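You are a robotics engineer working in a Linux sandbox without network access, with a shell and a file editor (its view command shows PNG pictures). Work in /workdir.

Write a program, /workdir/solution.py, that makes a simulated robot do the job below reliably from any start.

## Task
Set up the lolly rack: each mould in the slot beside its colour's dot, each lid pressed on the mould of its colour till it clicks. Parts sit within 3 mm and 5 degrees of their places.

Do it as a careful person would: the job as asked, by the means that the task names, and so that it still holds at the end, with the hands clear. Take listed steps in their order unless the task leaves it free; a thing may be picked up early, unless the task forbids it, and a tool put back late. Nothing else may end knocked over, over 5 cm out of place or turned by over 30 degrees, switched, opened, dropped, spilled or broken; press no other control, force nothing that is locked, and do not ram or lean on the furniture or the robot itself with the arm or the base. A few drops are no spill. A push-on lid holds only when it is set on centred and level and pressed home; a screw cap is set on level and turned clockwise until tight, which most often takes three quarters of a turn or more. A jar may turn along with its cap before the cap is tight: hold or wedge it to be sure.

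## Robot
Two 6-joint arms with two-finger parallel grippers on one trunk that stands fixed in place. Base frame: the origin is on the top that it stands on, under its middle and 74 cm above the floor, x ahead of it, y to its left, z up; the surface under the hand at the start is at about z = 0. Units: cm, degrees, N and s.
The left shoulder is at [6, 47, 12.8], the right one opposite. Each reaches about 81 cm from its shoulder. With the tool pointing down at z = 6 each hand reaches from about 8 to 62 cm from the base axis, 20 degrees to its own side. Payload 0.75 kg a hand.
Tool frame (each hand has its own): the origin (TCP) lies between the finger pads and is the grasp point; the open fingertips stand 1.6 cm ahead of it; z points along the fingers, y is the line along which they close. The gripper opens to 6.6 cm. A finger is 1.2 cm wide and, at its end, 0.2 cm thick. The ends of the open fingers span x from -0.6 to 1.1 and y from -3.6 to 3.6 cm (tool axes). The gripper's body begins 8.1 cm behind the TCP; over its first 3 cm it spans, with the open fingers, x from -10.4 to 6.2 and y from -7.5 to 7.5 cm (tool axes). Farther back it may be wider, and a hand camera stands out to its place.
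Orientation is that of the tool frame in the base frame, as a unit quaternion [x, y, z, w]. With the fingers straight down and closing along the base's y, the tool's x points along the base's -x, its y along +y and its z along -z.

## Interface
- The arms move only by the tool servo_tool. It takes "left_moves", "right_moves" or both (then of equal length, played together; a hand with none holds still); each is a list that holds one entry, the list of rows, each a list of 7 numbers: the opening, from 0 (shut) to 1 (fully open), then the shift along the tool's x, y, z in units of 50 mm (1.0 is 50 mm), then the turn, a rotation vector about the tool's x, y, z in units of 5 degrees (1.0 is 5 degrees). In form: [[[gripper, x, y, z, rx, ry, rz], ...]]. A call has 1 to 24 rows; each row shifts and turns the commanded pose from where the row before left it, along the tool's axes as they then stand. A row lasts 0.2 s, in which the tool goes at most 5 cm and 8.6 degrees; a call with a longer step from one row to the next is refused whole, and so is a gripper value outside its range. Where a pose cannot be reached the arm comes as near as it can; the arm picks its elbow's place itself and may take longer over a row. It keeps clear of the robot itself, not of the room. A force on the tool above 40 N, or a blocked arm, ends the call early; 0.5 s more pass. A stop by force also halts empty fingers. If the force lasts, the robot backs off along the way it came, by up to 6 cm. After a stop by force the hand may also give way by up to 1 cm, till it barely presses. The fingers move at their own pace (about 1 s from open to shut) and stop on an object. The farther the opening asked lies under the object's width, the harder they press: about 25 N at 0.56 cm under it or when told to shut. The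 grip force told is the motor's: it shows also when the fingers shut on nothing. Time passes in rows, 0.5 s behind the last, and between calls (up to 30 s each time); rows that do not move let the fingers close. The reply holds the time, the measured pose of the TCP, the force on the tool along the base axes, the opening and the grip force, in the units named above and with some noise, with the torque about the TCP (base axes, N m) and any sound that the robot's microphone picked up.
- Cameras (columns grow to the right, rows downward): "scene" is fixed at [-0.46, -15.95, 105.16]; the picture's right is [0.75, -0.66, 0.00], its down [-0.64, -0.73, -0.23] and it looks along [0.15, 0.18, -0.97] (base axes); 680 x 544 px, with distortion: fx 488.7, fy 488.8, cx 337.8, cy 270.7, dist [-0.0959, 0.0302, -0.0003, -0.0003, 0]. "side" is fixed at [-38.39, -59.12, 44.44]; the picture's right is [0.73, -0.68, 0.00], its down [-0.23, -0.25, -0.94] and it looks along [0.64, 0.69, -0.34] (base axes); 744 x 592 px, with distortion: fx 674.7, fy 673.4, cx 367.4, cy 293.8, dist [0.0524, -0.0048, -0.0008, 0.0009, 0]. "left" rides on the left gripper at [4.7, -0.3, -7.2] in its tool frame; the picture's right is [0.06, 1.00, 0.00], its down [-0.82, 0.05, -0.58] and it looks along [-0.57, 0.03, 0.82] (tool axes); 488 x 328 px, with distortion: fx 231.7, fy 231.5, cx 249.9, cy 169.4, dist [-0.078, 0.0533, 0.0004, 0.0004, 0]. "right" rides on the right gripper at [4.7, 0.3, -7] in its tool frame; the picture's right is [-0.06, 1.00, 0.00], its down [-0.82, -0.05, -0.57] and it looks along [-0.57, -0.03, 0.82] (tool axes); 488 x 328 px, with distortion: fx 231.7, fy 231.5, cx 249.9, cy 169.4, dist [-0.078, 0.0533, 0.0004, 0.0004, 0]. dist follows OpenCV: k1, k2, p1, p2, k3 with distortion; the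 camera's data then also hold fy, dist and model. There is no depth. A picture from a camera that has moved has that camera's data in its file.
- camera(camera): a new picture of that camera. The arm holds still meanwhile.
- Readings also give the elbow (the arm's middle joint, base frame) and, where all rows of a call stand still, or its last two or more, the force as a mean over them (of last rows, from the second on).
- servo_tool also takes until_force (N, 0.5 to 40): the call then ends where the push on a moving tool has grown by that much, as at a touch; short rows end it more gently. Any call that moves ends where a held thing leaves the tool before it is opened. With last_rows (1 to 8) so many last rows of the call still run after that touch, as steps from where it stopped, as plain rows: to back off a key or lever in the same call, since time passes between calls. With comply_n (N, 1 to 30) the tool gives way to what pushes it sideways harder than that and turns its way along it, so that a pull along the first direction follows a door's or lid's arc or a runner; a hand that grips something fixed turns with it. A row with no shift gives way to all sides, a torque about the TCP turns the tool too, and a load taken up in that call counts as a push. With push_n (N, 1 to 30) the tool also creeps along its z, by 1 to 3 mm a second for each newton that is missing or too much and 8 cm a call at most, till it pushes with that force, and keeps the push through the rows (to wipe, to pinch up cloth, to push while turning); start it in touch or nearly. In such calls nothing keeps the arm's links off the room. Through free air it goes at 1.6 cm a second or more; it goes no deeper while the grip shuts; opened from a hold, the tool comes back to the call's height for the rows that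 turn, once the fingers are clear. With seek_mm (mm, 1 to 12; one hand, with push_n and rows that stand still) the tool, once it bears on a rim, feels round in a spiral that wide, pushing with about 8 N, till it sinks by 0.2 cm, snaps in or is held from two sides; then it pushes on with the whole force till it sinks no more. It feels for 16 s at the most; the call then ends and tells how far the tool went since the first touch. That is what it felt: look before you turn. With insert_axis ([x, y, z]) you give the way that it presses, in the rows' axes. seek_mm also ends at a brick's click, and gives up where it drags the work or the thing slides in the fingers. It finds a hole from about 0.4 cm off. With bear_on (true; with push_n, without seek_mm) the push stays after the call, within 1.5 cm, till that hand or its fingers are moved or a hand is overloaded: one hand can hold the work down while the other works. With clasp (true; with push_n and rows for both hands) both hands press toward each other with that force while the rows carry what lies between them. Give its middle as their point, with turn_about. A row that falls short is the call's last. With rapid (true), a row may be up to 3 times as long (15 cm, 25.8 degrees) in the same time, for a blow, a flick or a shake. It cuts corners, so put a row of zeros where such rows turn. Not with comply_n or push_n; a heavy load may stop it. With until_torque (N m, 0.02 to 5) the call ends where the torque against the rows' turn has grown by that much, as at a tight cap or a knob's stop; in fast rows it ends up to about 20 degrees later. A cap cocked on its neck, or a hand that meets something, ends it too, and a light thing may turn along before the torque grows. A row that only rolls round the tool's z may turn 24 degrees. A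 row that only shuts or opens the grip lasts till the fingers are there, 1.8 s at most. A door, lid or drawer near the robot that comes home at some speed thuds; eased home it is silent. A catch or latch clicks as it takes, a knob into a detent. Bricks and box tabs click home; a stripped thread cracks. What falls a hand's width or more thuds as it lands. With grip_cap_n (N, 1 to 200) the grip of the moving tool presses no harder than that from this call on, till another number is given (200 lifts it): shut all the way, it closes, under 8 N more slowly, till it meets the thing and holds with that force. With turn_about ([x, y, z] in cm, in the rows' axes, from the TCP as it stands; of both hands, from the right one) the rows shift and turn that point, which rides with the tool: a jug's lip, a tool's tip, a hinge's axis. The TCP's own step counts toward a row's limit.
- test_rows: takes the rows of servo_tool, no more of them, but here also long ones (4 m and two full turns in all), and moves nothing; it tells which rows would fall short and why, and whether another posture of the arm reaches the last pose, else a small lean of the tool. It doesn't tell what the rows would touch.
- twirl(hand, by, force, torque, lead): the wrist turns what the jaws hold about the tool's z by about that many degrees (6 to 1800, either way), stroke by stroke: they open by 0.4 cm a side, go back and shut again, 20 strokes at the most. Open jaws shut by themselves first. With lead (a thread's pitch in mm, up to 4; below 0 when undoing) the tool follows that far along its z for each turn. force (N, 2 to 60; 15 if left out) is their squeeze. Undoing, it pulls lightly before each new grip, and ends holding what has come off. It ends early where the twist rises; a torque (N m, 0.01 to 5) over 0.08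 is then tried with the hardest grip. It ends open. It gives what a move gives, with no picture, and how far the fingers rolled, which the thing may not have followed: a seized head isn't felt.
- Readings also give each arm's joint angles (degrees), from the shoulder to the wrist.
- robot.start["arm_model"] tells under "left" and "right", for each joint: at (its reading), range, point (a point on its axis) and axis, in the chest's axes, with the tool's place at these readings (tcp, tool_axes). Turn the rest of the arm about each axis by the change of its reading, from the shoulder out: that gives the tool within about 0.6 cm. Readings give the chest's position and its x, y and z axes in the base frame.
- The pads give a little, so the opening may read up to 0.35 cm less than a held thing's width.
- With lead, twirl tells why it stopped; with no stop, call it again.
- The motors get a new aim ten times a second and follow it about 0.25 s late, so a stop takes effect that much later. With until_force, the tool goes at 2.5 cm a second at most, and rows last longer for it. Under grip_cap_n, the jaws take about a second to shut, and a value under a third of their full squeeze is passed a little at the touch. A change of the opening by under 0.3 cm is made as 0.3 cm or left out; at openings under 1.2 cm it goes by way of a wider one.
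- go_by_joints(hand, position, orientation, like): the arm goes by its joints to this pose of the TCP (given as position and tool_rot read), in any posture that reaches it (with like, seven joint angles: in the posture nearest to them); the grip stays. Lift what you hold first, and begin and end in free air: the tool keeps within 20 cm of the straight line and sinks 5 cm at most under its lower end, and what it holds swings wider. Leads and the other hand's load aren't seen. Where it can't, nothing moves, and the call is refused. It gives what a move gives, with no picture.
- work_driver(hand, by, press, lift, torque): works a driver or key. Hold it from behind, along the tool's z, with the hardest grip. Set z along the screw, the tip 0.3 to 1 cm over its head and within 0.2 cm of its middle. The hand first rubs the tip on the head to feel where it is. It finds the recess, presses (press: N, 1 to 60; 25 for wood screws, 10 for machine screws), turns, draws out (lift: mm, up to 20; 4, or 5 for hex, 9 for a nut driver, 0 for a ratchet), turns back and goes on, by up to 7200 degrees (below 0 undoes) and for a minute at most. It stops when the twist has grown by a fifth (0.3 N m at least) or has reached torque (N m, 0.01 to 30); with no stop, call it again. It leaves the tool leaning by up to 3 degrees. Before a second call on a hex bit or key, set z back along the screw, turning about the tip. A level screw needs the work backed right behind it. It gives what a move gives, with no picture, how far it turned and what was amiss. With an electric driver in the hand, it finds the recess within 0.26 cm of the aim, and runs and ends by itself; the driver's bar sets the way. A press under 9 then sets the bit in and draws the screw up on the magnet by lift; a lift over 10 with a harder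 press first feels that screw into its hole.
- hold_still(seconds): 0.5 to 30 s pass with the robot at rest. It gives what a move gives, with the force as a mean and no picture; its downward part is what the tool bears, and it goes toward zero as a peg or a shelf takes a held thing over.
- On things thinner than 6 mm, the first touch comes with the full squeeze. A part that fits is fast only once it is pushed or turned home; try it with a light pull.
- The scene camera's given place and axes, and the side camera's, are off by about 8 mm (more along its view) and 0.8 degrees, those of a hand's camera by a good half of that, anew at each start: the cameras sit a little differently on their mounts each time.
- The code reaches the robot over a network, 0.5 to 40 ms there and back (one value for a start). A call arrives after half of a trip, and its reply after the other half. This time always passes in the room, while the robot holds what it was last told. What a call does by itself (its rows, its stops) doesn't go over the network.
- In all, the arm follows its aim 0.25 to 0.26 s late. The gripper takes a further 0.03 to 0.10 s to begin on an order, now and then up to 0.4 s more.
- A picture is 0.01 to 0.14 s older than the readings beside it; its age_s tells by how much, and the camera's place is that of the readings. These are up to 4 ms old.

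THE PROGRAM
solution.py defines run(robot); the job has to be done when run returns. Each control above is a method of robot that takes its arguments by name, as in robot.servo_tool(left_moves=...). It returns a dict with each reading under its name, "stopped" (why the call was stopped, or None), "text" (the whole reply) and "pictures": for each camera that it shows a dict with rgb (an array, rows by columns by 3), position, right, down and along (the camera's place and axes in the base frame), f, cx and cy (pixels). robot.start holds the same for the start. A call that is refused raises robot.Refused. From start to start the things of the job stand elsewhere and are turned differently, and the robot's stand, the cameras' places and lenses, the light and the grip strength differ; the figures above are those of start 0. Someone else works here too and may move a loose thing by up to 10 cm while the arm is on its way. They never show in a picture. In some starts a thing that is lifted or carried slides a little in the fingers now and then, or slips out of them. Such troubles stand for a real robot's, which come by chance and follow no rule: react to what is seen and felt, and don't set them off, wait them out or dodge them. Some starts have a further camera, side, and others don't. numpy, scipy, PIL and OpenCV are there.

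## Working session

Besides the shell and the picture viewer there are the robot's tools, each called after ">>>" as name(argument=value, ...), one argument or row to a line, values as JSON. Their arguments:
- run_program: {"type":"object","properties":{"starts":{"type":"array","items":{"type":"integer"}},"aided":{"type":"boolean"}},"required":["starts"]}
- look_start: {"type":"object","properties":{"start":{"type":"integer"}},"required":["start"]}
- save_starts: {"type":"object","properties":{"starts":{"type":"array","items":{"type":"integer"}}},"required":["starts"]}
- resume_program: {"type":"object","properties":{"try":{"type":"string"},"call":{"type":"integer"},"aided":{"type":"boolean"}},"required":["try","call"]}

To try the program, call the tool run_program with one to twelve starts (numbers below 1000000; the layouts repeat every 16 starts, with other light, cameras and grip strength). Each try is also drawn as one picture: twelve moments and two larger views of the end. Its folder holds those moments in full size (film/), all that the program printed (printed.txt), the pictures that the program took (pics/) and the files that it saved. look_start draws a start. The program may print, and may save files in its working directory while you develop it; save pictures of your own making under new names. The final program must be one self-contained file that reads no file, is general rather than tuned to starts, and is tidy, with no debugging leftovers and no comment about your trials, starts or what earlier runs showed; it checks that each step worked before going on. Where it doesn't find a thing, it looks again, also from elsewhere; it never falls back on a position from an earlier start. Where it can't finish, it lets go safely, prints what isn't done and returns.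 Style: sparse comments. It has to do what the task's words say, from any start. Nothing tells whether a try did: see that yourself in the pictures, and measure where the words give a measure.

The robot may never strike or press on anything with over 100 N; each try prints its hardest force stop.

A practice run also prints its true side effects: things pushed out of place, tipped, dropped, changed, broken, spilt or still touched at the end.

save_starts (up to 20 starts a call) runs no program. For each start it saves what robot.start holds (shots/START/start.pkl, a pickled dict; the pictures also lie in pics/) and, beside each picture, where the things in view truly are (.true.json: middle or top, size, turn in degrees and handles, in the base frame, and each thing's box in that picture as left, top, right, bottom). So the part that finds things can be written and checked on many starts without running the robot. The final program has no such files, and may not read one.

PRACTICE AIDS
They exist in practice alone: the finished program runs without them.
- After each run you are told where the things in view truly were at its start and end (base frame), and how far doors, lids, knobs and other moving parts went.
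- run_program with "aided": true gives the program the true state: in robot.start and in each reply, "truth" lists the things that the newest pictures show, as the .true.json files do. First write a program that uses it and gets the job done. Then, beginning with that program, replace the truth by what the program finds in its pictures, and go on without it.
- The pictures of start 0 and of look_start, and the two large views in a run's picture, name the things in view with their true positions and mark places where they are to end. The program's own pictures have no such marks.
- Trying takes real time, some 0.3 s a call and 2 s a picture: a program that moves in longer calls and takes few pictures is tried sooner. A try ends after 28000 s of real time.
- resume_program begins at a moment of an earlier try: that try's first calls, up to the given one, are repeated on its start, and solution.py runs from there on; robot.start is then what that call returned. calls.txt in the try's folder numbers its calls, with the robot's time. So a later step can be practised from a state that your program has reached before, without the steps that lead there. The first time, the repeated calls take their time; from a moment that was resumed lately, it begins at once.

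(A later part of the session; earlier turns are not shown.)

>>> run_program(
  starts=[1,5,8,14,10,6],
  aided=true,
)

```text
start 1: the program ran to its end; ended at 748 s after 461 calls; force stops 0; side effects: none; picture: runs/015_start1/film.png
truly, at the start (base frame, cm): lolly rack middle [25.5, -3.8, 4.1], turned -13.0 degrees; red mould middle [20.8, 26.6, 4.4], turned -155.0 degrees; yellow mould middle [36.2, 24.5, 4.4], turned 92.0 degrees; green mould middle [16.4, 20.2, 4.4], turned 165.0 degrees; blue mould middle [20.1, 39.1, 4.4], turned 50.0 degrees; red lid middle [42.4, -31.0, 6.8], turned -81.0 degrees; yellow lid middle [24.1, -37.7, 1.8], turned 149.0 degrees; green lid middle [48.7, -37.8, 1.8], turned -92.0 degrees; blue lid middle [35.0, -24.6, 1.8], turned 72.0 degrees; lid holder middle [39.5, -31.5, 3.4], turned -81.0 degrees; leaflet middle [52.1, 7.0, 13.3], turned -84.0 degrees
truly, at the end (base frame, cm): lolly rack middle [25.5, -3.8, 4.1], turned -13.0 degrees; red mould middle [20.6, -5.6, 5.0], turned -13.0 degrees; yellow mould middle [29.2, -7.6, 5.0], turned -13.0 degrees; green mould middle [21.7, 0.2, 5.0], turned 168.0 degrees; blue mould middle [30.5, -1.8, 5.0], turned 167.0 degrees; red lid middle [20.6, -5.6, 8.9], turned 167.0 degrees; yellow lid middle [29.2, -7.6, 8.9], turned -13.0 degrees; green lid middle [21.7, 0.2, 8.9], turned 166.0 degrees; blue lid middle [30.5, -1.8, 8.9], turned 167.0 degrees; lid holder middle [39.5, -31.5, 3.4], turned -81.0 degrees
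 0.12 -0.08] -> [ 0.01 -0.05 -0.05 -0.37  0.1   0.07]
[436 710s]    see red lid q 0.73 [-0.02  0.02 -0.06  2.94 -0.23 -0.61] 
[438 713s]    settle 1 calls [0.11 0.15 0.15] -> [ 0.03  0.07  0.15  0.16 -0.14  0.35]
[439 713s]    see red lid q 0.76 [-0.02 -0.   -0.04  0.09 -0.26  0.94] 
[440 714s]    shut 1.09
[442 717s]    held red lid q 0.94 w 1.09 change [-0.04 -0.17 -0.19 -0.88 -2.49  0.31] vs Hy0 [-0.06  0.01 -0.01 -0.68 -2.38 -0.34] true [42.4, -31.1, 16.4] yaw -81.0 tilt 0
[442 717s] plan red lid fit
[444 723s]    rack right True share 1.00 n 84 moved [ 0.03 -0.03  0.05 -0.09 -0.09 -0.06]
[444 723s]    held red lid q 0.92 w 1.09 change [ 0.01 -0.    0.14  0.52  2.02  0.46] vs Hy0 [-0.05  0.01  0.12 -0.16 -0.36  0.12] true [20.4, -5.8, 21.4] yaw 167.0 tilt 2
[446 725s]    rack right True share 1.00 n 69 moved [ 0.01  0.01  0.   -0.06 -0.02  0.1 ]
[446 725s]    held red lid q 0.93 w 1.09 change [-0.   -0.01 -0.13  0.25 -1.71 -0.13] vs Hy0 [-0.05 -0.   -0.    0.08 -2.06 -0.01] true [20.6, -5.7, 15.6] yaw 167.0 tilt 0
[447 727s]    down z 17.8 F [-0.9 -0.1 -0.6] off [-0.17  0.1  -0.08  0.1   0.1   0.26]
[448 729s]    down z 16.9 F [-1.1 -3.3 -1.8] off [-0.05 -0.05  0.   -0.16 -0.09  0.25]
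[449 732s]    down z 13.7 F [0.3 1.6 1.1] off [ 0.02  0.08 -0.11  0.05 -0.13 -0.05]
[450 732s]    rack right True share 0.84 n 71 moved [ 0.04 -0.    0.03 -0.21 -0.49 -0.02]
[450 732s]    held red lid q 0.86 w 1.09 change [-0.01  0.01  0.02 -0.53 -0.05  0.12] vs Hy0 [-0.06  0.01  0.02 -0.45 -2.12  0.12] true [20.5, -5.6, 9.9] yaw 167.0 tilt 2
[451 733s]    down z 12.7 F [0.2 0.2 1.7] off [ 0.08  0.05  0.01 -0.08 -0.31 -0.1 ]
[452 734s]    lean 5 F [0.7  1.66 4.82] off [ 0.08  0.07 -0.03  0.04 -0.32 -0.1 ] h 0.28
[453 736s]    lean 9 F [0.88 1.92 7.26] off [ 0.07  0.08 -0.01  0.17 -0.23 -0.1 ] h 0.27
[454 737s]    lean 13 F [ 1.24  2.95 11.73] off [ 0.05  0.04 -0.04  0.17 -0.23 -0.1 ] h 0.23
[455 738s]     heard: snap
[455 738s]    lean 17 F [ 0.67  2.71 11.46] off [ 0.04  0.   -0.04  0.17 -0.23 -0.1 ] h 0.19
[456 740s]    lean 0 F [0.15 1.25 4.66] off [0. 0. 0. 0. 0. 0.] h 0.19
[459 743s]    rack right True share 0.98 n 83 moved [ 0.03 -0.   -0.02 -0.1  -0.02 -0.01]
[459 743s]    see red lid q 0.76 [ 0.04  0.08  0.11  0.2  -0.32 -0.93] true [20.6, -5.6, 8.9] yaw 167.0 tilt 0
The red lid is in place.
[461 748s]    rack scene True share 1.00 n 157 moved [-0.04  0.03  0.04 -0.03  0.05  0.09]
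[461 748s] survey  
The rack is set up.
[461 748s] END real 705s cpu 72s setbacks 1

start 5: the program ran to its end; ended at 1936 s after 1263 calls; force stops 0; side effects: none; picture: runs/015_start5/film.png
truly, at the start (base frame, cm): lolly rack middle [29.1, -4.2, 4.1], turned 112.0 degrees; red mould middle [29.3, 32.0, 4.4], turned -31.0 degrees; yellow mould middle [36.0, 14.4, 4.4], turned 177.0 degrees; green mould middle [8.3, 10.4, 4.4], turned -130.0 degrees; blue mould middle [26.1, 43.4, 4.4], turned -33.0 degrees; red lid middle [32.1, -23.4, 1.8], turned -63.0 degrees; yellow lid middle [18.1, -23.0, 1.8], turned -65.0 degrees; green lid middle [44.8, -39.9, 1.8], turned 174.0 degrees; blue lid middle [25.0, -45.1, 1.8], turned -120.0 degrees; lid holder middle [27.2, -30.9, 3.4], turned -93.0 degrees; leaflet middle [52.8, -7.4, 13.3], turned -92.0 degrees
truly, at the end (base frame, cm): lolly rack middle [28.8, -3.8, 4.1], turned 112.0 degrees; red mould middle [33.2, -6.8, 5.0], turned -68.0 degrees; yellow mould middle [11.6, 26.7, 2.5], turned -15.0 degrees; green mould middle [27.7, -9.1, 5.0], turned -68.0 degrees; blue mould middle [24.4, -0.7, 5.0], turned -68.0 degrees; red lid middle [33.2, -6.8, 8.9], turned -67.0 degrees; yellow lid middle [7.8, 27.6, 2.8], turned -13.0 degrees; green lid middle [27.7, -9.1, 8.9], turned 114.0 degrees; blue lid middle [24.4, -0.7, 8.9], turned 113.0 degrees; lid holder middle [27.2, -30.9, 3.4], turned -93.0 degrees
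28 [-0.1  -0.02  0.6  -0.78 -2.39  0.7 ] true [33.2, -6.7, 16.0] yaw -65.0 tilt 4
[1236 1897s]    down z 18.4 F [ 1.  -2.1 -0.4] off [-0.46 -0.13 -0.12  0.06  0.31  0.09]
[1237 1899s]    down z 17.5 F [-2.5  3.7 -3. ] off [-0.41 -0.16 -0.13  0.25  0.19  0.06]
[1238 1901s]    down z 14.3 F [-2.1  2.4 -2.3] off [-0.5  -0.14 -0.09  0.3   0.47 -0.19]
[1239 1901s]    rack left False share 0.54 n 15 moved [ 0.05 -0.02  0.01  0.16  0.05  0.01]
[1239 1901s]    held red lid q 0.76 w 1.08 change [-0.06  0.    0.04  0.36 -1.9   0.27] vs Hy21 [ 0.14 -0.02  0.51 -0.48  2.71  0.92] true [32.7, -6.9, 10.0] yaw -68.0 tilt 3
[1246 1912s]    settle 7 calls [-0.53 -0.16 -0.02] -> [-0.13  0.03 -0.24 -0.51 -0.7   0.24]
[1247 1912s]    rack left False share 0.54 n 29 moved [ 0.19  0.51  0.05 -0.99  0.13  0.48]
[1247 1912s]    held red lid q 0.77 w 1.08 change [-0.02 -0.    0.01  0.04 -0.22 -0.36] vs Hy21 [ 0.12 -0.02  0.52 -0.44  2.49  0.56] true [33.2, -6.6, 9.7] yaw -67.0 tilt 4
[1248 1914s]    down z 13.3 F [ 2.4 -2.4  2.7] off [-0.25 -0.08  0.18 -0.13  0.    0.04]
[1249 1915s]    lean 5 F [ 2.58 -4.34  3.51] off [-0.24 -0.08 -0.04  0.07 -0.14 -0.02] h 0.36
[1250 1917s]    lean 9 F [ 1.59 -3.22  3.72] off [-0.24 -0.08 -0.01  0.07 -0.14 -0.02] h 0.35
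[1251 1918s]    lean 13 F [ 4.05 -6.41  8.91] off [-0.23 -0.08 -0.02 -0.13  0.    0.03] h 0.33
[1252 1919s]    lean 17 F [ 3.95 -7.18 11.1 ] off [-0.23 -0.08 -0.01 -0.13  0.01  0.03] h 0.32
[1253 1921s]    lean 21 F [ 5.01 -8.14 12.67] off [-0.2  -0.04 -0.11 -0.13  0.01  0.02] h 0.21
[1254 1922s]    lean 25 F [ 5.93 -9.23 16.77] off [-0.2  -0.03 -0.01 -0.13  0.01  0.02] h 0.20
[1255 1923s]    lean 29 F [ 3.94 -6.98 16.03] off [-0.21 -0.02 -0.02 -0.04 -0.06  0.04] h 0.18
[1256 1925s]    lean 33 F [  6.94 -11.95  21.26] off [-0.21 -0.02 -0.01 -0.05  0.09 -0.09] h 0.17
[1257 1926s]     heard: snap
[1257 1926s]    lean 37 F [  5.95 -10.41  23.02] off [-0.2   0.04 -0.14  0.21  0.08 -0.  ] h 0.03
[1258 1927s]    lean 0 F [ 2.33 -1.39  0.77] off [-0.    0.02  0.04 -0.1  -0.1   0.04] h 0.07
[1261 1930s]    rack left True share 1.00 n 38 moved [ 0.    0.03 -0.04  0.23  0.17  0.1 ]
[1261 1930s]    see red lid q 0.72 [-0.08  0.06  0.03  1.19  0.11  0.19] true [33.2, -6.8, 8.9] yaw -67.0 tilt 0
The red lid is in place.
[1263 1936s]    rack scene True share 1.00 n 185 moved [-0.01  0.05  0.   -0.02 -0.02  0.02]
[1263 1936s] survey ym:11,27/85 yl:8,27/76 
Not in place: yellow mould, yellow lid.
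[1263 1936s] END real 1882s cpu 144s setbacks 15

start 8: the program ran to its end; ended at 1429 s after 878 calls; force stops 0; side effects: none; picture: runs/015_start8/film.png
truly, at the start (base frame, cm): lolly rack middle [24.1, -10.9, 4.1], turned 175.0 degrees; red mould middle [35.4, 28.2, 4.4], turned -172.0 degrees; yellow mould middle [26.5, 9.2, 4.4], turned 36.0 degrees; green mould middle [15.3, 9.2, 4.4], turned 180.0 degrees; blue mould middle [36.9, 17.0, 4.4], turned -89.0 degrees; red lid middle [38.9, -28.8, 1.8], turned 26.0 degrees; yellow lid middle [26.6, -46.5, 6.6], turned -168.0 degrees; green lid middle [55.2, -42.9, 1.8], turned -25.0 degrees; blue lid middle [33.2, -39.3, 6.7], turned 52.0 degrees; lid holder middle [39.5, -43.6, 3.4], turned -86.0 degrees
truly, at the end (base frame, cm): lolly rack middle [23.9, -11.0, 4.1], turned 175.0 degrees; red mould middle [28.7, -8.4, 5.0], turned -5.0 degrees; yellow mould middle [35.8, 27.5, 1.3], turned -79.0 degrees; green mould middle [28.2, -14.3, 5.0], turned -5.0 degrees; blue mould middle [19.2, -13.7, 5.0], turned 175.0 degrees; red lid middle [28.7, -8.4, 8.9], turned -4.0 degrees; yellow lid middle [39.5, 28.3, 1.6], turned -79.0 degrees; green lid middle [55.2, -42.9, 1.8], turned -25.0 degrees; blue lid middle [19.2, -13.7, 8.9], turned -5.0 degrees; lid holder middle [39.5, -43.7, 3.4], turned -86.0 degrees
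 rack left True share 0.85 n 76 moved [-0.03  0.01  0.01 -0.25 -0.14  0.14]
[852 1391s]    held red lid q 0.69 w 1.89 change [ 0.    0.01 -0.01  0.07  0.2   0.07] vs Hx36 [-0.08 -0.02 -0.   -0.08  2.45 -0.54] true [28.8, -8.3, 15.9] yaw -5.0 tilt 1
[853 1394s]    down z 17.9 F [ 1.  -0.8  0.6] off [ 0.03  0.03 -0.34  0.41  0.06  0.13]
[854 1395s]    down z 17.0 F [ 1.2 -1.2  0.3] off [-0.01  0.04 -0.08  0.19 -0.08  0.16]
[855 1398s]    down z 13.8 F [ 1.5 -1.3 -0.3] off [-0.06 -0.01 -0.24  0.18 -0.03 -0.33]
[856 1398s]    rack left True share 0.76 n 131 moved [-0.04 -0.05 -0.01  0.03 -0.05  0.15]
[856 1398s]    held red lid q 0.62 w 1.89 change [ 0.06  0.01 -0.08  0.47 -0.5   0.08] vs Hx36 [-0.02 -0.01 -0.08  0.39  1.95 -0.45] true [28.8, -8.3, 10.0] yaw -5.0 tilt 1
[863 1408s]    settle 7 calls [ 0.08  0.15 -0.11] -> [-0.12  0.   -0.06 -0.88  0.36 -0.4 ]
[864 1408s]    rack left True share 0.75 n 132 moved [-0.02 -0.02 -0.01  0.05 -0.01  0.13]
[864 1408s]    held red lid q 0.61 w 1.89 change [ 0.01 -0.   -0.01  0.14 -0.14  0.1 ] vs Hx36 [-0.01 -0.01 -0.09  0.53  1.81 -0.34] true [28.7, -8.4, 10.0] yaw -5.0 tilt 2
[865 1410s]    down z 12.7 F [-1.1  1.2 -1.3] off [ 0.03 -0.01 -0.15  0.17 -0.12 -0.  ]
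[866 1412s]    lean 5 F [ 0.93 -1.56  3.5 ] off [ 0.02 -0.05 -0.01  0.07 -0.17  0.1 ] h 0.14
[867 1413s]    lean 9 F [ 0.21 -0.38  5.99] off [-0.08  0.02 -0.03  0.17 -0.07 -0.37] h 0.11
[868 1414s]    lean 13 F [ 1.59 -2.3   8.85] off [-0.07  0.02 -0.01  0.18  0.03 -0.06] h 0.10
[869 1416s]    lean 17 F [ 1.27 -1.82 11.35] off [-0.08  0.04 -0.01  0.1   0.11 -0.08] h 0.09
[870 1417s]    lean 21 F [ 1.02 -2.47 12.61] off [-0.09  0.07  0.    0.18  0.19 -0.11] h 0.09
[871 1418s]    lean 25 F [ 1.55 -3.27 14.99] off [-0.1   0.07 -0.01  0.28  0.24 -0.21] h 0.08
[872 1420s]     heard: snap
[872 1420s]    lean 29 F [ 3.78 -7.97 17.44] off [-0.09  0.06 -0.11  0.28  0.13 -0.01] h -0.03
[873 1421s]    lean 0 F [ 1.57 -2.74  2.22] off [ 0.04 -0.03  0.05 -0.26 -0.04  0.1 ] h 0.02
[876 1424s]    rack left True share 0.87 n 119 moved [ 0.02 -0.03 -0.01  0.16  0.01 -0.22]
[876 1424s]    see red lid q 0.70 [ 0.02 -0.11 -0.16  3.   -0.17  0.63] true [28.7, -8.4, 8.9] yaw -4.0 tilt 0
The red lid is in place.
[878 1429s]    rack scene True share 1.00 n 159 moved [-0.02  0.07  0.02 -0.02 -0.02  0.12]
[878 1429s] survey gm:28,-15/8 ym:36,28/90 gl:55,-42/103 yl:41,28/115 
Not in place: green mould, yellow mould, green lid, yellow lid.
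[878 1429s] END real 1433s cpu 153s setbacks 25

start 14: the program ran to its end; ended at 1695 s after 1054 calls; force stops 5, the hardest at 57 N; side effects: none; picture: runs/015_start14/film.png
truly, at the start (base frame, cm): lolly rack middle [24.7, -15.4, 4.1], turned -178.0 degrees; red mould middle [43.2, 23.7, 4.4], turned 91.0 degrees; yellow mould middle [42.4, 6.5, 4.4], turned -157.0 degrees; green mould middle [15.4, 18.9, 4.4], turned 7.0 degrees; blue mould middle [17.1, 34.7, 4.4], turned -155.0 degrees; red lid middle [37.1, -37.0, 1.8], turned 45.0 degrees; yellow lid middle [19.3, -29.5, 1.8], turned -133.0 degrees; green lid middle [46.9, -37.8, 1.8], turned 88.0 degrees; blue lid middle [29.3, -48.7, 6.7], turned 151.0 degrees; lid holder middle [34.7, -45.1, 3.4], turned -99.0 degrees; leaflet middle [59.7, -2.4, 13.3], turned -83.0 degrees
truly, at the end (base frame, cm): lolly rack middle [29.1, 48.2, 4.1], turned -29.0 degrees; red mould middle [23.7, 47.8, 5.0], turned 151.0 degrees; yellow mould middle [31.5, 43.3, 5.0], turned -29.0 degrees; green mould middle [26.7, 53.0, 5.0], turned 151.0 degrees; blue mould middle [34.5, 48.6, 5.0], turned -29.0 degrees; red lid middle [32.4, 4.4, 2.4], turned 155.0 degrees; yellow lid middle [11.9, 16.6, 3.0], turned 118.0 degrees; green lid middle [26.7, 53.0, 8.9], turned -29.0 degrees; blue lid middle [34.5, 48.6, 8.9], turned -29.0 degrees; lid holder middle [34.7, -45.1, 3.4], turned -99.0 degrees
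red lid q 0.81 [-0.06 -0.08  0.14 -1.52  0.16  0.77] 
Setback with the red lid: the right arm cannot go straight there.
[997 1603s]    rack scene False share 0.01 n 3 moved [ 0.04 -0.58 -0.   -0.   -0.   -0.39]
[997 1603s] survey yl:12,16/111 rl:33,4/67 
[997 1603s] plan red lid pick R Hy-45 > fit
[1001 1612s]    locate red lid q 0.86 (array([32.87,  4.28,  2.38]), 68) 0.12 true [32.5, 4.3, 2.4] yaw 153.0 tilt 68
[1001 1612s]    rack right False share 0.00 n 0 moved [0. 0. 0. 0. 0. 0.]
[1001 1612s]    leaflet True share 0.67 [-0.41 -0.05 -0.03 -0.02 -0.    0.13]
[1001 1612s] plan red lid pick R Hy-45 > fit
[1004 1616s]    see red lid q 0.87 [-0.11  0.    0.16 -1.63  1.04  1.09] 
Setback with the red lid: the right arm cannot go straight there.
While drawing back: the right arm cannot go straight there
[1007 1624s]    rack scene False share 0.00 n 1 moved [ 0.02  0.07  0.    0.   -0.    0.31]
[1007 1624s] survey yl:12,16/111 rl:33,4/67 
[1007 1624s] plan red lid pick R Hy-45 > fit
[1011 1633s]    locate red lid q 0.85 (array([32.88,  4.34,  2.33]), 68) 0.32 true [32.5, 4.3, 2.4] yaw 153.0 tilt 68
[1011 1633s]    rack right False share 0.39 n 7 moved [ 2.85  0.75  0.15  0.03 -0.1   4.94]
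[1011 1633s]    leaflet True share 0.82 [-0.19  0.1  -0.19  0.25  0.06  0.6 ]
[1011 1633s] plan red lid pick R Hy-45 > fit
[1014 1638s]    see red lid q 0.81 [-0.03 -0.07  0.11 -0.8   0.02  0.41] 
[1014 1638s]    rack right False share 0.00 n 0 moved [0. 0. 0. 0. 0. 0.]
[1014 1638s]    leaflet True share 0.84 [-0.01 -0.01 -0.    0.02  0.   -0.13]
[1022 1650s]    settle 7 calls [-0.66 -0.13 -0.46] -> [-0.25 -0.28 -0.93  2.56 -1.03  0.34]
[1023 1650s]    see red lid q 0.87 [-0.06 -0.04 -0.07 -0.54  0.51  0.36] 
[1031 1661s]    settle 7 calls [-0.43 -0.23 -0.87] -> [-0.   -0.21 -1.47  2.88 -0.95  1.52]
[1032 1661s]    see red lid q 0.86 [ 0.01 -0.01 -0.03 -0.4  -0.28 -0.08] 
[1040 1673s]    settle 7 calls [-0.19 -0.23 -0.2 ] -> [ 0.09 -0.35 -1.22  3.32 -1.5   1.6 ]
[1041 1673s]    see red lid q 0.82 [-0.03  0.   -0.02  0.32  0.54  0.22] 
[1049 1684s]    settle 7 calls [-0.29 -0.1  -0.72] -> [-0.16 -0.3  -1.04  2.24 -1.03  1.03]
[1050 1684s]    see red lid q 0.85 [ 0.    0.02  0.06 -0.18 -0.05 -0.53] 
Setback with the red lid: the hand does not line up with it.
[1054 1695s]    rack scene False share 0.01 n 2 moved [ 2.38 -2.05  0.01 -0.    0.01 15.69]
[1054 1695s] survey yl:12,16/111 rl:33,4/67 
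Not in place: yellow lid, red lid.
[1054 1695s] END real 1567s cpu 131s setbacks 20

start 10: the program ran to its end; ended at 894 s after 577 calls; force stops 0; side effects: none; picture: runs/015_start10/film.png
truly, at the start (base frame, cm): lolly rack middle [25.4, 2.6, 4.1], turned -30.0 degrees; red mould middle [27.8, 31.8, 4.4], turned -58.0 degrees; yellow mould middle [37.0, 21.7, 4.4], turned -89.0 degrees; green mould middle [28.8, 19.8, 4.4], turned -178.0 degrees; blue mould middle [19.5, 31.2, 4.4], turned -164.0 degrees; red lid middle [39.4, -23.6, 6.6], turned -76.0 degrees; yellow lid middle [16.7, -30.4, 1.8], turned -149.0 degrees; green lid middle [39.5, -36.6, 1.8], turned 51.0 degrees; blue lid middle [32.1, -22.1, 6.7], turned -142.0 degrees; lid holder middle [30.9, -26.7, 3.4], turned -104.0 degrees; leaflet middle [55.2, 15.8, 13.3], turned -96.0 degrees
truly, at the end (base frame, cm): lolly rack middle [25.4, 2.6, 4.1], turned -30.0 degrees; red mould middle [20.0, 2.3, 5.0], turned -30.0 degrees; yellow mould middle [27.8, -2.2, 5.0], turned -30.0 degrees; green mould middle [23.0, 7.5, 5.0], turned 150.0 degrees; blue mould middle [30.8, 3.0, 5.0], turned 149.0 degrees; red lid middle [20.0, 2.3, 8.9], turned -30.0 degrees; yellow lid middle [27.8, -2.2, 8.9], turned 150.0 degrees; green lid middle [23.0, 7.5, 8.9], turned 150.0 degrees; blue lid middle [30.8, 3.0, 8.9], turned 149.0 degrees; lid holder middle [30.9, -26.8, 3.4], turned -104.0 degrees
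 yaw 149.0 tilt 3
[552 856s]    rack right True share 0.91 n 74 moved [ 0.01 -0.02 -0.    0.15  0.12  0.11]
[552 856s]    held green lid q 0.71 w 1.69 change [-0.06  0.01  0.02 -0.08 -1.32  0.09] vs Hx21 [-0.19  0.01  0.91  1.44 -3.29 -0.48] true [22.8, 7.1, 16.8] yaw 150.0 tilt 1
[553 859s]    down z 18.7 F [-1.  -5.  -1.7] off [-0.18 -0.02  0.26  0.3  -0.05 -0.14]
[554 861s]    down z 17.8 F [-0.3 -3.3 -1.9] off [-0.13  0.06  0.22  0.24  0.02  0.01]
[555 864s]    down z 14.6 F [-1.  -3.2 -2.6] off [-0.09 -0.1  -0.09 -0.25  0.14  0.14]
[556 864s]    rack right True share 0.62 n 66 moved [-0.13 -0.25  0.14  0.57 -0.84 -1.  ]
[556 864s]    held green lid q 0.74 w 1.87 change [ 0.18  0.02 -0.97 -0.1   0.23  0.81] vs Hx21 [-0.01  0.02 -0.07  1.36 -3.05  0.33] true [22.7, 6.9, 11.0] yaw 150.0 tilt 2
[560 870s]    settle 3 calls [0.06 0.06 0.25] -> [-0.   -0.01 -0.06 -0.19 -0.04  0.1 ]
[561 870s]    rack right True share 0.86 n 62 moved [ 0.02  0.01 -0.01 -0.12 -0.17  0.05]
[561 870s]    held green lid q 0.71 w 1.87 change [-0.01  0.   -0.01  0.05 -0.25  0.16] vs Hx14 [ 0.28  0.02 -0.18  1.38  3.7   0.57] true [23.0, 7.2, 10.2] yaw 150.0 tilt 1
[562 873s]    down z 12.7 F [0.9 3.4 0.4] off [-0.07  0.01 -0.09 -0.04  0.14  0.2 ]
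[563 874s]    lean 5 F [-0.01  0.48  0.66] off [-0.1   0.01 -0.06 -0.05  0.15  0.14] h 0.15
[564 876s]    lean 9 F [0.11 1.44 3.72] off [-0.09  0.   -0.01 -0.1   0.25  0.15] h 0.14
[565 877s]    lean 13 F [1.26 3.63 8.3 ] off [-0.08  0.02 -0.02 -0.05  0.15  0.14] h 0.12
[566 878s]    lean 17 F [0.14 1.81 9.19] off [-0.09 -0.01 -0.04 -0.14  0.08  0.18] h 0.08
[567 880s]    lean 21 F [ 0.8   2.83 11.33] off [-0.08 -0.02 -0.02 -0.15  0.1   0.12] h 0.06
[568 881s]    lean 25 F [ 2.08  6.96 17.18] off [-0.07 -0.04 -0.03 -0.09 -0.    0.11] h 0.03
[569 882s]    lean 29 F [ 1.14  3.64 17.8 ] off [-0.07 -0.05 -0.   -0.08  0.01  0.02] h 0.03
[570 883s]     heard: snap
[570 883s]    lean 33 F [ 1.82  8.24 20.95] off [-0.11 -0.04 -0.1  -0.14  0.08  0.18] h -0.07
[571 885s]    lean 0 F [-0.04 -1.45 -0.41] off [-0.01  0.01  0.15 -0.04 -0.15 -0.02] h 0.08
[574 888s]    rack right True share 0.91 n 86 moved [ 0.01  0.03 -0.04 -0.08 -0.03  0.26]
[574 888s]    see green lid q 0.80 [-0.07 -0.04  0.03 -1.06  0.75  1.26] true [23.0, 7.5, 8.9] yaw 150.0 tilt 0
The green lid is in place.
[577 894s]    rack scene True share 0.99 n 182 moved [ 0.    0.04  0.01 -0.05  0.01 -0.07]
[577 894s] survey  
The rack is set up.
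[577 894s] END real 882s cpu 101s setbacks 6

start 6: the program ran to its end; ended at 879 s after 514 calls; force stops 0; side effects: none; picture: runs/015_start6/film.png
truly, at the start (base frame, cm): lolly rack middle [21.0, -6.9, 4.1], turned 8.0 degrees; red mould middle [34.6, 39.8, 4.4], turned -38.0 degrees; yellow mould middle [46.0, 10.8, 4.4], turned -87.0 degrees; green mould middle [23.0, 10.5, 4.4], turned -61.0 degrees; blue mould middle [33.2, 16.4, 4.4], turned -94.0 degrees; red lid middle [30.2, -35.8, 1.8], turned -101.0 degrees; yellow lid middle [14.3, -20.5, 1.8], turned -49.0 degrees; green lid middle [39.7, -33.6, 1.8], turned -35.0 degrees; blue lid middle [24.7, -19.5, 1.8], turned 49.0 degrees; lid holder middle [27.8, -28.7, 3.4], turned -78.0 degrees; leaflet middle [62.8, -4.5, 13.3], turned -90.0 degrees
truly, at the end (base frame, cm): lolly rack middle [21.0, -6.8, 4.1], turned 8.0 degrees; red mould middle [16.9, -10.4, 5.0], turned -172.0 degrees; yellow mould middle [26.0, -9.1, 5.0], turned -172.0 degrees; green mould middle [16.1, -4.5, 5.0], turned 8.0 degrees; blue mould middle [25.1, -3.3, 5.0], turned -172.0 degrees; red lid middle [16.9, -10.4, 8.9], turned 8.0 degrees; yellow lid middle [26.0, -9.1, 8.9], turned 10.0 degrees; green lid middle [39.7, -33.6, 1.8], turned -35.0 degrees; blue lid middle [24.7, -19.5, 1.8], turned 49.0 degrees; lid holder middle [27.8, -28.7, 3.4], turned -78.0 degrees
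7  0.85 -0.03  0.18] h 0.06
[500 850s]    lean 0 F [ 0.42 -2.37  3.44] off [-0.01 -0.01  0.02 -0.   -0.15  0.09] h 0.08
Setback with the red lid: the left arm cannot go straight there.
[505 860s]    rack scene True share 0.99 n 202 moved [ 0.08 -0.01 -0.01  0.    0.    0.08]
[505 860s] survey bm:26,-3/2 bl:25,-20/103 gl:40,-34/103 
[505 860s] plan green lid None
There is no way to bring the green lid home for now.
[506 860s]    rack scene True share 1.00 n 204 moved [ 0.01  0.   -0.01 -0.    0.   -0.  ]
[506 860s] survey bm:26,-3/3 bl:25,-20/103 gl:40,-34/103 
[506 860s] plan green lid None
There is no way to bring the green lid home for now.
[507 860s]    rack scene True share 1.00 n 211 moved [ 0.    0.   -0.01 -0.    0.01  0.  ]
[507 860s] survey bm:26,-3/3 bl:25,-20/103 gl:40,-34/103 
[507 860s] plan green lid None
There is no way to bring the green lid home for now.
[508 860s]    rack scene True share 1.00 n 211 moved [ 0.  0. -0. -0.  0.  0.]
[508 860s] survey bm:26,-3/3 bl:25,-20/103 gl:40,-34/103 
[508 860s] plan green lid None
There is no way to bring the green lid home for now.
[509 860s]    rack scene True share 1.00 n 211 moved [ 0.   -0.   -0.01 -0.01 -0.    0.  ]
[509 860s] survey bm:26,-3/3 bl:25,-20/103 gl:40,-34/102 
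[509 860s] plan green lid None
There is no way to bring the green lid home for now.
[510 860s]    rack scene True share 0.99 n 210 moved [ 0.  0.  0. -0. -0. -0.]
[510 860s] survey bm:26,-3/3 bl:25,-20/103 gl:40,-34/102 
[510 860s] plan green lid None
There is no way to bring the green lid home for now.
[511 860s]    rack scene True share 1.00 n 211 moved [ 0.    0.   -0.   -0.01 -0.    0.  ]
[511 860s] survey bm:26,-3/3 bl:25,-20/103 gl:40,-34/102 
[511 860s] plan green lid None
There is no way to bring the green lid home for now.
[512 860s]    rack scene True share 1.00 n 211 moved [ 0.   -0.   -0.   -0.01 -0.    0.  ]
[512 860s] survey bm:26,-3/3 bl:25,-20/103 gl:40,-34/102 
[512 860s] plan green lid None
There is no way to bring the green lid home for now.
[513 860s]    rack scene True share 0.99 n 210 moved [ 0.    0.    0.   -0.01  0.    0.  ]
[513 860s] survey bm:26,-3/3 bl:25,-20/103 gl:40,-34/102 
[513 860s] plan green lid None
There is no way to bring the green lid home for now.
[514 860s]    rack scene True share 1.00 n 211 moved [ 0.   -0.   -0.   -0.01 -0.   -0.01]
[514 860s] survey bm:26,-3/3 bl:25,-20/103 gl:40,-34/102 
Not in place: blue mould, blue lid, green lid.
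[514 860s] END real 929s cpu 149s setbacks 23
```

```bash
cd /workdir; cat > dev/q.sh <<'E'
#!/bin/bash
grep -E "Setback|MOVED|STOPPED|plan|in place|While|no way|heard|shut|END|Error|Traceback" /workdir/runs/$1_start$2/printed.txt | cut -c1-${3:-170} | uniq -f2
E
cat > dev/r.sh <<'E'
#!/bin/bash
awk -F'[][ ]' -v a=$3 -v b=$4 '{if($1==""){n=$2}} n>=a && n<=b' /workdir/runs/$1_start$2/printed.txt | cut -c1-${5:-200} | sed 's/  */ /g'
E
chmod +x dev/q.sh dev/r.sh; dev/q.sh 015 14
```

```text
[37 84s] plan blue mould pick L Hx0 > set down R Hy0 > fit
[48 107s]    shut 5.09
[50 110s] plan blue mould set down R Hy0 > fit
[57 123s] plan blue mould pick R Hy0 > fit
[71 144s]    shut 2.64
[73 147s] plan blue mould fit
The blue mould is in place.
[94 177s] plan green mould pick L Hx0 > set down R Hy0 > fit
[107 197s]    shut 5.09
[109 200s] plan green mould set down R Hy0 > fit
[116 211s] plan green mould pick R Hy0 > fit
[132 235s]    shut 2.64
[134 238s] plan green mould fit
The green mould is in place.
[151 263s] plan yellow mould pick L Hx7 > set down R Hy0 > fit
[160 279s]    shut 5.09
[162 282s] plan yellow mould set down R Hy0 > fit
[170 295s] plan yellow mould pick R Hy0 > fit
[192 326s]    shut 2.64
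[194 329s] plan yellow mould fit
The yellow mould is in place.
[223 369s] plan red mould pick L Hx0 > set down R Hy0 > fit
[234 384s]    shut 5.07
[236 387s] plan red mould set down R Hy0 > fit
[244 402s] plan red mould pick R Hy0 > fit
[258 424s]    shut 2.64
[260 427s] plan red mould fit
The red mould is in place.
[278 455s] plan blue lid pick R Hy0 > fit
[291 473s]    shut 1.08
[293 476s] plan blue lid fit
[306 495s]     heard: snap
The blue lid is in place.
[312 503s] plan green lid pick R Hx105 > hand over L Ty-120 > hand over R Hy-7 > fit
[325 520s]    shut 1.65
[327 523s] plan green lid hand over L Ty-120 > hand over R Hy-7 > fit
[341 547s]    shut 0.21
[346 559s] plan green lid hand over R Hy-7 > fit
[367 589s]    shut 1.08
[371 596s] plan green lid fit
[390 623s]     heard: snap
The green lid is in place.
[396 631s] plan yellow lid pick R Tx105 > hand over L Hx28 > fit
[413 654s]    shut 0.99
[415 657s] plan yellow lid hand over L Hx28 > fit
[429 679s]    shut 1.88
[433 688s] plan yellow lid fit
Setback with the yellow lid: its stick does not go in.
[442 707s] plan yellow lid fit
Setback with the yellow lid: the left arm cannot go straight there.
[451 725s] plan yellow lid hand over R Tx-60 > hand over L Hx28 > fit
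[464 746s]    shut 0.99
[468 755s] plan yellow lid hand over L Hx28 > fit
[480 772s]    shut 1.88
[484 780s] plan yellow lid fit
Setback with the yellow lid: the left arm cannot go straight there.
While drawing back: the left arm cannot go straight there
[535 855s]    !!MOVED lolly rack [24.7, -15.3, 4.1] at 534 -> [30.7, 27.3, 4.9] -176.0 7
[535 855s]    !!MOVED red mould [29.0, -12.0, 5.0] at 534 -> [35.1, 30.8, 5.4] 4.0 7
[535 855s]    !!MOVED yellow mould [20.1, -12.4, 5.0] at 534 -> [26.1, 29.5, 6.0] -176.0 22
[535 855s]    !!MOVED green mould [29.2, -18.1, 5.0] at 534 -> [35.5, 24.8, 6.1] 4.0 7
[535 855s]    !!MOVED blue mould [20.2, -18.6, 5.0] at 534 -> [26.3, 24.2, 6.1] -176.0 7
[535 855s]    !!MOVED green lid [29.2, -18.1, 8.9] at 534 -> [35.4, 25.3, 10.0] -177.0 7
[535 855s]    !!MOVED blue lid [20.2, -18.6, 8.9] at 534 -> [26.3, 24.7, 10.0] -176.0 7
[536 856s]    !!MOVED lolly rack [30.7, 27.3, 4.9] at 535 -> [30.7, 27.3, 4.4] -178.0 2
[536 856s]    !!MOVED green mould [35.5, 24.8, 6.1] at 535 -> [35.3, 24.6, 5.4] 2.0 2
[536 856s]    !!MOVED blue mould [26.3, 24.2, 6.1] at 535 -> [26.2, 24.2, 5.4] -178.0 2
[536 856s]    !!MOVED green lid [35.4, 25.3, 10.0] at 535 -> [35.3, 24.7, 9.3] -178.0 2
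[536 856s]    !!MOVED blue lid [26.3, 24.7, 10.0] at 535 -> [26.2, 24.4, 9.3] -177.0 2
[536 856s]    STOPPED stopped in row 4 (left hand): the force on the tool passed its limit at 53 N (the readings are from after the stop); the commanded pose is now the m
While putting a part aside: the left arm was stopped: stopped in row 4 (left hand): the force on the tool passed its limit at 53 N (the readings are from after the stop);
[538 859s]    !!MOVED lolly rack [30.6, 27.3, 4.3] at 537 -> [26.7, 27.2, 4.1] -179.0 0
[538 859s]    !!MOVED red mould [35.1, 30.5, 5.1] at 537 -> [31.3, 30.2, 5.0] 1.0 0
[538 859s]    !!MOVED yellow mould [26.0, 29.5, 5.7] at 537 -> [22.1, 30.2, 5.0] -179.0 1
[538 859s]    !!MOVED green mould [35.3, 24.6, 5.3] at 537 -> [31.4, 24.3, 5.0] 1.0 0
[538 859s]    !!MOVED blue mould [26.2, 24.2, 5.3] at 537 -> [22.3, 24.1, 5.0] -179.0 0
[538 859s]    !!MOVED green lid [35.3, 24.7, 9.2] at 537 -> [31.4, 24.3, 8.9] -180.0 0
[538 859s]    !!MOVED blue lid [26.2, 24.3, 9.2] at 537 -> [22.3, 24.1, 8.9] -179.0 0
[539 860s]    STOPPED stopped in row 4 (left hand): the force on the tool passed its limit at 56 N (the readings are from after the stop); the commanded pose is now the m
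While putting a part aside: the left arm was stopped: stopped in row 4 (left hand): the force on the tool passed its limit at 56 N (the readings are from after the stop);
[541 866s]    !!MOVED lolly rack [26.7, 27.2, 4.1] at 540 -> [36.0, 39.4, 4.1] -92.0 0
[541 866s]    !!MOVED red mould [31.3, 30.3, 5.0] at 540 -> [33.2, 43.9, 5.0] 88.0 0
[541 866s]    !!MOVED yellow mould [22.1, 30.2, 5.0] at 540 -> [32.9, 34.8, 5.3] -92.0 3
[541 866s]    !!MOVED green mould [31.4, 24.3, 5.0] at 540 -> [39.1, 43.8, 5.0] 88.0 0
[541 866s]    !!MOVED blue mould [22.3, 24.1, 5.0] at 540 -> [38.9, 34.1, 6.1] -92.0 19
[541 866s]    !!MOVED green lid [31.4, 24.3, 8.9] at 540 -> [39.1, 43.8, 8.9] -92.0 0
[541 866s]    !!MOVED blue lid [22.3, 24.1, 8.9] at 540 -> [38.9, 35.3, 9.7] -92.0 19
[542 867s]    STOPPED stopped in row 4 (left hand): the force on the tool passed its limit at 48 N (the readings are from after the stop); the commanded pose is now the m
While putting a part aside: the left arm was stopped: stopped in row 4 (left hand): the force on the tool passed its limit at 48 N (the readings are from after the stop);
[544 871s]    !!MOVED lolly rack [36.0, 39.4, 4.1] at 543 -> [28.9, 48.2, 4.9] -29.0 5
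[544 871s]    !!MOVED red mould [33.2, 43.9, 5.0] at 543 -> [23.5, 47.7, 5.4] 150.0 5
[544 871s]    !!MOVED yellow mould [33.0, 34.9, 5.1] at 543 -> [31.5, 43.6, 5.9] -29.0 14
[544 871s]    !!MOVED green mould [39.1, 43.8, 5.0] at 543 -> [26.3, 52.9, 6.0] 151.0 5
[544 871s]    !!MOVED blue mould [38.9, 34.1, 6.0] at 543 -> [34.6, 48.4, 7.5] -31.0 19
[544 871s]    !!MOVED green lid [39.1, 43.8, 8.9] at 543 -> [26.1, 52.6, 9.8] -30.0 5
[544 871s]    !!MOVED blue lid [38.9, 35.3, 9.7] at 543 -> [33.4, 48.3, 11.1] -31.0 19
[544 871s]    STOPPED stopped in row 12 (left hand): the force on the tool passed its limit at 57 N (the readings are from after the stop); the commanded pose is now the 
While putting a part aside: the left arm was stopped: stopped in row 12 (left hand): the force on the tool passed its limit at 57 N (the readings are from after the stop)
[546 875s]    !!MOVED lolly rack [28.9, 48.3, 4.8] at 545 -> [29.2, 48.2, 4.1] -29.0 0
[546 875s]    !!MOVED red mould [23.5, 47.7, 5.4] at 545 -> [23.9, 47.8, 5.0] 151.0 0
[546 875s]    !!MOVED yellow mould [31.6, 43.8, 5.8] at 545 -> [31.7, 43.4, 5.0] -29.0 0
[546 875s]    !!MOVED green mould [26.3, 53.0, 5.9] at 545 -> [26.8, 53.0, 5.0] 152.0 0
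[546 875s]    !!MOVED blue mould [34.6, 48.6, 7.4] at 545 -> [34.6, 48.6, 5.0] -29.0 0
[546 875s]    !!MOVED green lid [26.1, 52.7, 9.7] at 545 -> [26.8, 53.0, 8.9] -29.0 0
[546 875s]    !!MOVED blue lid [33.4, 48.5, 11.0] at 545 -> [34.6, 48.6, 8.9] -29.0 0
[547 875s] plan yellow lid hand over R Tx-60 > hand over L Hx28 > fit
Setback with the yellow lid: it was lost from sight.
[556 898s] plan yellow lid fit
Setback with the yellow lid: the rack is not where it was.
[563 916s] plan yellow lid fit
Setback with the yellow lid: the rack is not where it was.
[576 945s] plan red lid pick R Tx105 > hand over L Hx36 > fit
[596 972s]    shut 0.99
[598 975s] plan red lid hand over L Hx36 > fit
[613 997s]    shut 1.88
[617 1006s] plan red lid fit
Setback with the red lid: the rack is not where it was.
While drawing back: the left arm cannot go straight there
[623 1019s] plan red lid fit
Setback with the red lid: the rack is not where it was.
While drawing back: the left arm cannot go straight there
[629 1032s] plan red lid fit
Setback with the red lid: the rack is not where it was.
While drawing back: the left arm cannot go straight there
[634 1046s]    STOPPED stopped in row 5 (left hand): the force on the tool passed its limit at 55 N (the readings are from after the stop); the commanded pose is now the 
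While putting a part aside: the left arm was stopped: stopped in row 5 (left hand): the force on the tool passed its limit at 55 N (the readings are from after the stop);
[643 1065s] plan red lid pick L Tx90 > hand over R Hy0 > fit
[657 1085s]    shut 0.82
[659 1088s] plan red lid hand over R Hy0 > fit
Setback with the red lid: the hand does not line up with it.
[713 1165s] plan red lid hand over R Hy0 > fit
Setback with the red lid: the hand does not line up with it.
[776 1253s] plan red lid hand over R Hy0 > fit
[844 1341s]    shut 1.08
[848 1349s] plan red lid fit
Setback with the red lid: the rack is not where it was.
[867 1385s] plan yellow lid pick L Tx90 > hand over R Hy0 > fit
[881 1406s]    shut 0.84
[883 1409s] plan yellow lid hand over R Hy0 > fit
[943 1488s]    shut 1.08
[947 1496s] plan yellow lid fit
Setback with the yellow lid: the rack is not where it was.
[951 1504s] plan yellow lid fit
Setback with the yellow lid: the rack is not where it was.
[955 1514s] plan yellow lid fit
Setback with the yellow lid: the rack is not where it was.
[959 1524s] plan yellow lid fit
Setback with the yellow lid: the rack is not where it was.
[977 1559s] plan red lid pick R Hy-36 > fit
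[981 1568s] plan red lid pick R Hy-45 > fit
Setback with the red lid: the right arm cannot go straight there.
[987 1580s] plan red lid pick R Hy-45 > fit
Setback with the red lid: the right arm cannot go straight there.
[997 1603s] plan red lid pick R Hy-45 > fit
Setback with the red lid: the right arm cannot go straight there.
While drawing back: the right arm cannot go straight there
[1007 1624s] plan red lid pick R Hy-45 > fit
Setback with the red lid: the hand does not line up with it.
Not in place: yellow lid, red lid.
[1054 1695s] END real 1567s cpu 131s setbacks 20
```

```bash
cd /workdir; dev/r.sh 015 14 429 535 | grep -v MOVED; ls runs/015_start14/ov | awk -F_ '$1>=429 && $1<=535' | tr '\n' ' '
```

```text
[429 679s] shut 1.88
[432 682s] held yellow lid q 0.72 w 1.65 change [-0.25 0.04 1.15 -0.22 -3.06 0.19] vs Hx28 [-0.26 0.17 1.15 -0.5 -2.19 0.09] true [32.5, 3.5, 17.6] yaw 147.0 tilt 84
[433 688s] plan yellow lid fit
[436 694s] rack left True share 0.87 n 82 moved [-0.05 0.15 -0.05 0.25 0.13 0.07]
[436 694s] held yellow lid q 0.63 w 1.65 change [-0.04 0.01 0.07 -0.13 -1.6 -0.21] vs Hx21 [-0.02 0.18 1.09 -0.63 3.21 -0.16] true [20.2, -11.8, 17.4] yaw 3.0 tilt 2
[437 697s] down z 18.9 F [-1.3 2.3 -2.3] off [ 0.12 0.02 -0.25 0.53 0.16 0. ]
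[438 699s] down z 18.0 F [ 0.7 -2.6 3.3] off [ 0.13 0.05 0.53 -0.71 -0.3 -0.03]
Setback with the yellow lid: its stick does not go in.
[442 707s] rack scene True share 0.99 n 196 moved [-0.01 0.09 0.03 -0.01 -0.04 0.04]
[442 707s] survey yl:24,52/24 rl:38,-37/102 
[442 707s] plan yellow lid fit
[445 714s] rack left True share 0.81 n 80 moved [-0.01 0.06 -0.03 0.16 0.25 -0.07]
[445 714s] held yellow lid q 0.76 w 1.88 change [ 0.23 -0.06 -1.15 0.18 3.74 -0.11] vs Hx28 [-0.08 0.12 0.07 -0.47 -0.05 -0.22] true [19.9, -11.8, 17.2] yaw 2.0 tilt 4
[447 717s] rack left True share 0.85 n 61 moved [-0. -0.05 0.05 0.1 0.24 0.09]
[447 717s] held yellow lid q 0.76 w 1.88 change [-0.12 -0.01 -0.01 -1.42 -8.44 0.37] vs Hx21 [ 0.09 0.11 -0.07 -1.87 -1.49 0.01] true [20.2, -12.3, 16.0] yaw 2.0 tilt 0
Setback with the yellow lid: the left arm cannot go straight there.
[451 725s] rack scene True share 1.00 n 195 moved [ 0.01 -0. 0.02 -0.01 -0.02 -0.01]
[451 725s] survey yl:23,52/19 rl:38,-37/102 
[451 725s] plan yellow lid hand over R Tx-60 > hand over L Hx28 > fit
[453 731s] held yellow lid q 0.73 w 1.88 change [ 0.12 0.01 -0.01 1.53 7.93 -0.24] vs Hx28 [-0.08 0.12 0.05 -0.35 -0.55 -0.1 ] true [32.3, 6.0, 16.7] yaw 32.0 tilt 16
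[456 737s] see yellow lid q 0.79 [-0.25 0.39 -0.25 0.77 0.62 0.22] 
[458 739s] see yellow lid q 0.75 [ 0. 0. -0.03 -1.23 -0.53 -0.38] 
[460 741s] see yellow lid q 0.64 [0.01 0. 0.04 0.98 0.66 0.48] 
[462 745s] settle 1 calls [ 0.15 -0.07 0.15] -> [ 0.09 -0.17 0.04 -0.41 -0.38 0.23]
[463 745s] see yellow lid q 0.57 [-0.02 -0.05 0.11 0.46 -0.19 -0.19] 
[464 746s] shut 0.99
[467 749s] held yellow lid q 0.52 w 0.99 change [-0.03 -0.1 0.01 -1.15 -0.55 -0.28] vs Tx-60 [-0.01 -0.02 -0.05 -1.83 0.17 -0.12] true [32.3, 6.0, 16.9] yaw 32.0 tilt 16
[468 755s] plan yellow lid hand over L Hx28 > fit
[470 757s] held yellow lid q 0.52 w 0.99 change [-0. 0. 0. 0.19 -0.05 0.13] vs Tx-60 [-0.02 -0.02 -0.04 -1.64 0.12 0.01] true [32.4, 5.6, 17.2] yaw 34.0 tilt 21
[473 764s] see yellow lid q 0.71 [-0.04 -0.07 0.34 -0.84 0.63 0.7 ] 
[475 768s] settle 1 calls [0.2 0.06 0.07] -> [-0. -0.02 -0.03 0.21 0.43 -0.26]
[476 768s] see yellow lid q 0.77 [ 0.06 -0.05 -0.07 -0. 0.2 0.41] 
[478 771s] settle 1 calls [ 0.22 -0.02 0.09] -> [-0.08 0.06 -0. 0.8 0.58 -0.25]
[479 771s] see yellow lid q 0.74 [ 0.04 0.04 -0.01 0. -0.18 0.24] 
[480 772s] shut 1.88
[483 775s] held yellow lid q 0.72 w 1.88 change [ 0.02 0.07 0.01 1.01 -0.81 -0.53] vs Hx28 [-0.16 0.11 0.13 0.57 -1.81 -1.01] true [32.4, 5.6, 17.3] yaw 34.0 tilt 20
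[484 780s] plan yellow lid fit
[486 784s] rack left True share 0.82 n 64 moved [-0.06 0.14 -0. -0.08 -0.43 -0.56]
[486 784s] held yellow lid q 0.77 w 1.88 change [-0.04 -0.01 0.06 -0.19 -0.85 0.71] vs Hx28 [-0.2 0.1 0.19 0.4 -2.66 -0.29] true [20.2, -12.1, 16.9] yaw 1.0 tilt 1
[491 792s] settle 4 calls [0.25 0.05 0.15] -> [ 0.01 -0.01 -0.01 0.27 -0.05 -1.03]
[492 792s] rack left True share 0.95 n 81 moved [ 0.02 -0.1 0.03 0.12 0.15 0.37]
[492 792s] held yellow lid q 0.77 w 1.88 change [ 0.01 0. 0.03 -0. 0.3 -0.02] vs Hx28 [-0.19 0.1 0.22 0.4 -2.36 -0.32] true [20.1, -12.2, 15.8] yaw 1.0 tilt 2
[493 795s] down z 18.0 F [ 1.4 -6.7 1.4] off [ 0.14 0.01 -0.57 0.45 -0.01 -0.22]
[494 796s] down z 17.1 F [ 1. -2.1 0.6] off [ 0.16 0.07 -0.04 0.13 0.01 -0.05]
[495 798s] down z 13.9 F [-1.2 3.2 -2.5] off [ 0.17 0.1 -0.25 0.23 0.07 -0.05]
[496 798s] rack left False share 0.75 n 65 moved [ 0.11 0.3 -0. -0.77 0.52 1.52]
[496 798s] held yellow lid q 0.68 w 1.88 change [-0.13 0.01 0.12 -0.19 -5.82 -0.62] vs Hx21 [-0.03 0.11 0.2 0.27 -1.18 -0.89] true [20.2, -12.3, 9.9] yaw 2.0 tilt 2
[503 809s] settle 7 calls [ 0.18 -0.05 -0.17] -> [ 0.02 0.24 0.01 -2.53 -0.47 0.15]
[504 809s] rack left False share 0.71 n 59 moved [ 0.12 0.3 -0.01 -0.72 0.5 1.48]
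[504 809s] held yellow lid q 0.70 w 1.88 change [-0. -0.01 -0.05 0.73 -1.08 1.54] vs Hx21 [-0.04 0.1 0.15 1.03 -2.25 0.64] true [20.1, -11.8, 10.1] yaw 1.0 tilt 5
[511 819s] settle 7 calls [-0. 0.35 0.01] -> [ 0.04 0.14 -0.11 -2.28 -0.34 0.14]
[512 819s] rack left False share 0.65 n 54 moved [ 0.08 0.26 -0.1 -0.49 0.55 1.66]
[512 819s] held yellow lid q 0.68 w 1.88 change [ 0.01 0.01 0.02 -0.34 0.75 0.08] vs Hx21 [-0.03 0.12 0.18 0.7 -1.49 0.71] true [20.1, -11.9, 9.9] yaw 3.0 tilt 6
[519 830s] settle 7 calls [ 0.05 0.26 -0.16] -> [ 0.01 0.07 -0.43 -1.44 -0.27 -0.03]
[520 830s] rack left False share 0.68 n 54 moved [ 0.1 0.26 -0.07 -0.55 0.69 1.37]
[520 830s] held yellow lid q 0.66 w 1.88 change [ 0. 0.01 -0.01 -0.11 0.01 -0.07] vs Hx21 [-0.03 0.12 0.16 0.58 -1.48 0.65] true [20.0, -12.0, 9.7] yaw 3.0 tilt 6
[521 832s] down z 12.9 F [-0.6 6. -3.4] off [ 0.08 0.02 0.74 -0.36 -0.27 -0.14]
[522 834s] lean 5 F [-0.56 1.34 -0.05] off [ 0.09 0.02 0.66 -0.36 -0.27 -0.14] h 1.06
[523 835s] lean 9 F [-0.41 0.73 1.38] off [ 0.06 0.1 0.27 0.22 -0.01 -0.18] h 0.68
[524 836s] lean 13 F [ 0.99 -3.84 10.37] off [ 0.06 0.05 0.05 0.05 -0.03 -0.25] h 0.45
[525 838s] lean 17 F [ 0.95 -4.2 11.73] off [ 0.06 0.06 0.04 0.05 -0.03 -0.25] h 0.44
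[526 839s] lean 21 F [ 1.68 -5.19 15.11] off [ 0.07 0.1 0.01 0.22 -0.01 -0.17] h 0.42
[527 840s] lean 25 F [ 2.37 -8.48 17.95] off [ 0.07 0.16 0. 0.21 0. -0.09] h 0.40
[528 842s] lean 29 F [ 2.19 -7.98 19.72] off [ 0.08 0.17 0. 0.21 0. -0.09] h 0.40
[529 843s] lean 33 F [ 1.56 -3.89 20.73] off [ 0.08 0.18 0. 0.21 0. -0.09] h 0.40
[530 844s] lean 37 F [ 0.54 -0.64 20.73] off [ 0.08 0.18 0. 0.21 0. -0.09] h 0.40
[531 846s] lean 41 F [ 1.55 -6.62 27.44] off [ 0.08 0.19 -0.01 0.37 0.01 -0.09] h 0.39
[532 847s] lean 45 F [ 1.6 -5.4 29.05] off [ 0.08 0.2 -0. 0.37 0.01 -0.09] h 0.39
[533 848s] lean 49 F [ 2.81 -10.14 33.43] off [ 0.09 0.27 -0.24 0.54 0.03 -0. ] h 0.15
[534 850s] lean 0 F [ 0.17 -1.11 0.85] off [-0.04 -0.05 0.13 -0.17 -0.02 -0.08] h 0.28
Setback with the yellow lid: the left arm cannot go straight there.
While drawing back: the left arm cannot go straight there
432_left.jpg 436_left.jpg 442_scene.jpg 445_left.jpg 447_left.jpg 451_scene.jpg 453_left.jpg 456_right.jpg 458_right.jpg 460_right.jpg 463_right.jpg 467_right.jpg 470_right.jpg 473_left.jpg 476_left.jpg 479_left.jpg 483_left.jpg 486_left.jpg 492_left.jpg 496_left.jpg 504_left.jpg 512_left.jpg 520_left.jpg 
```

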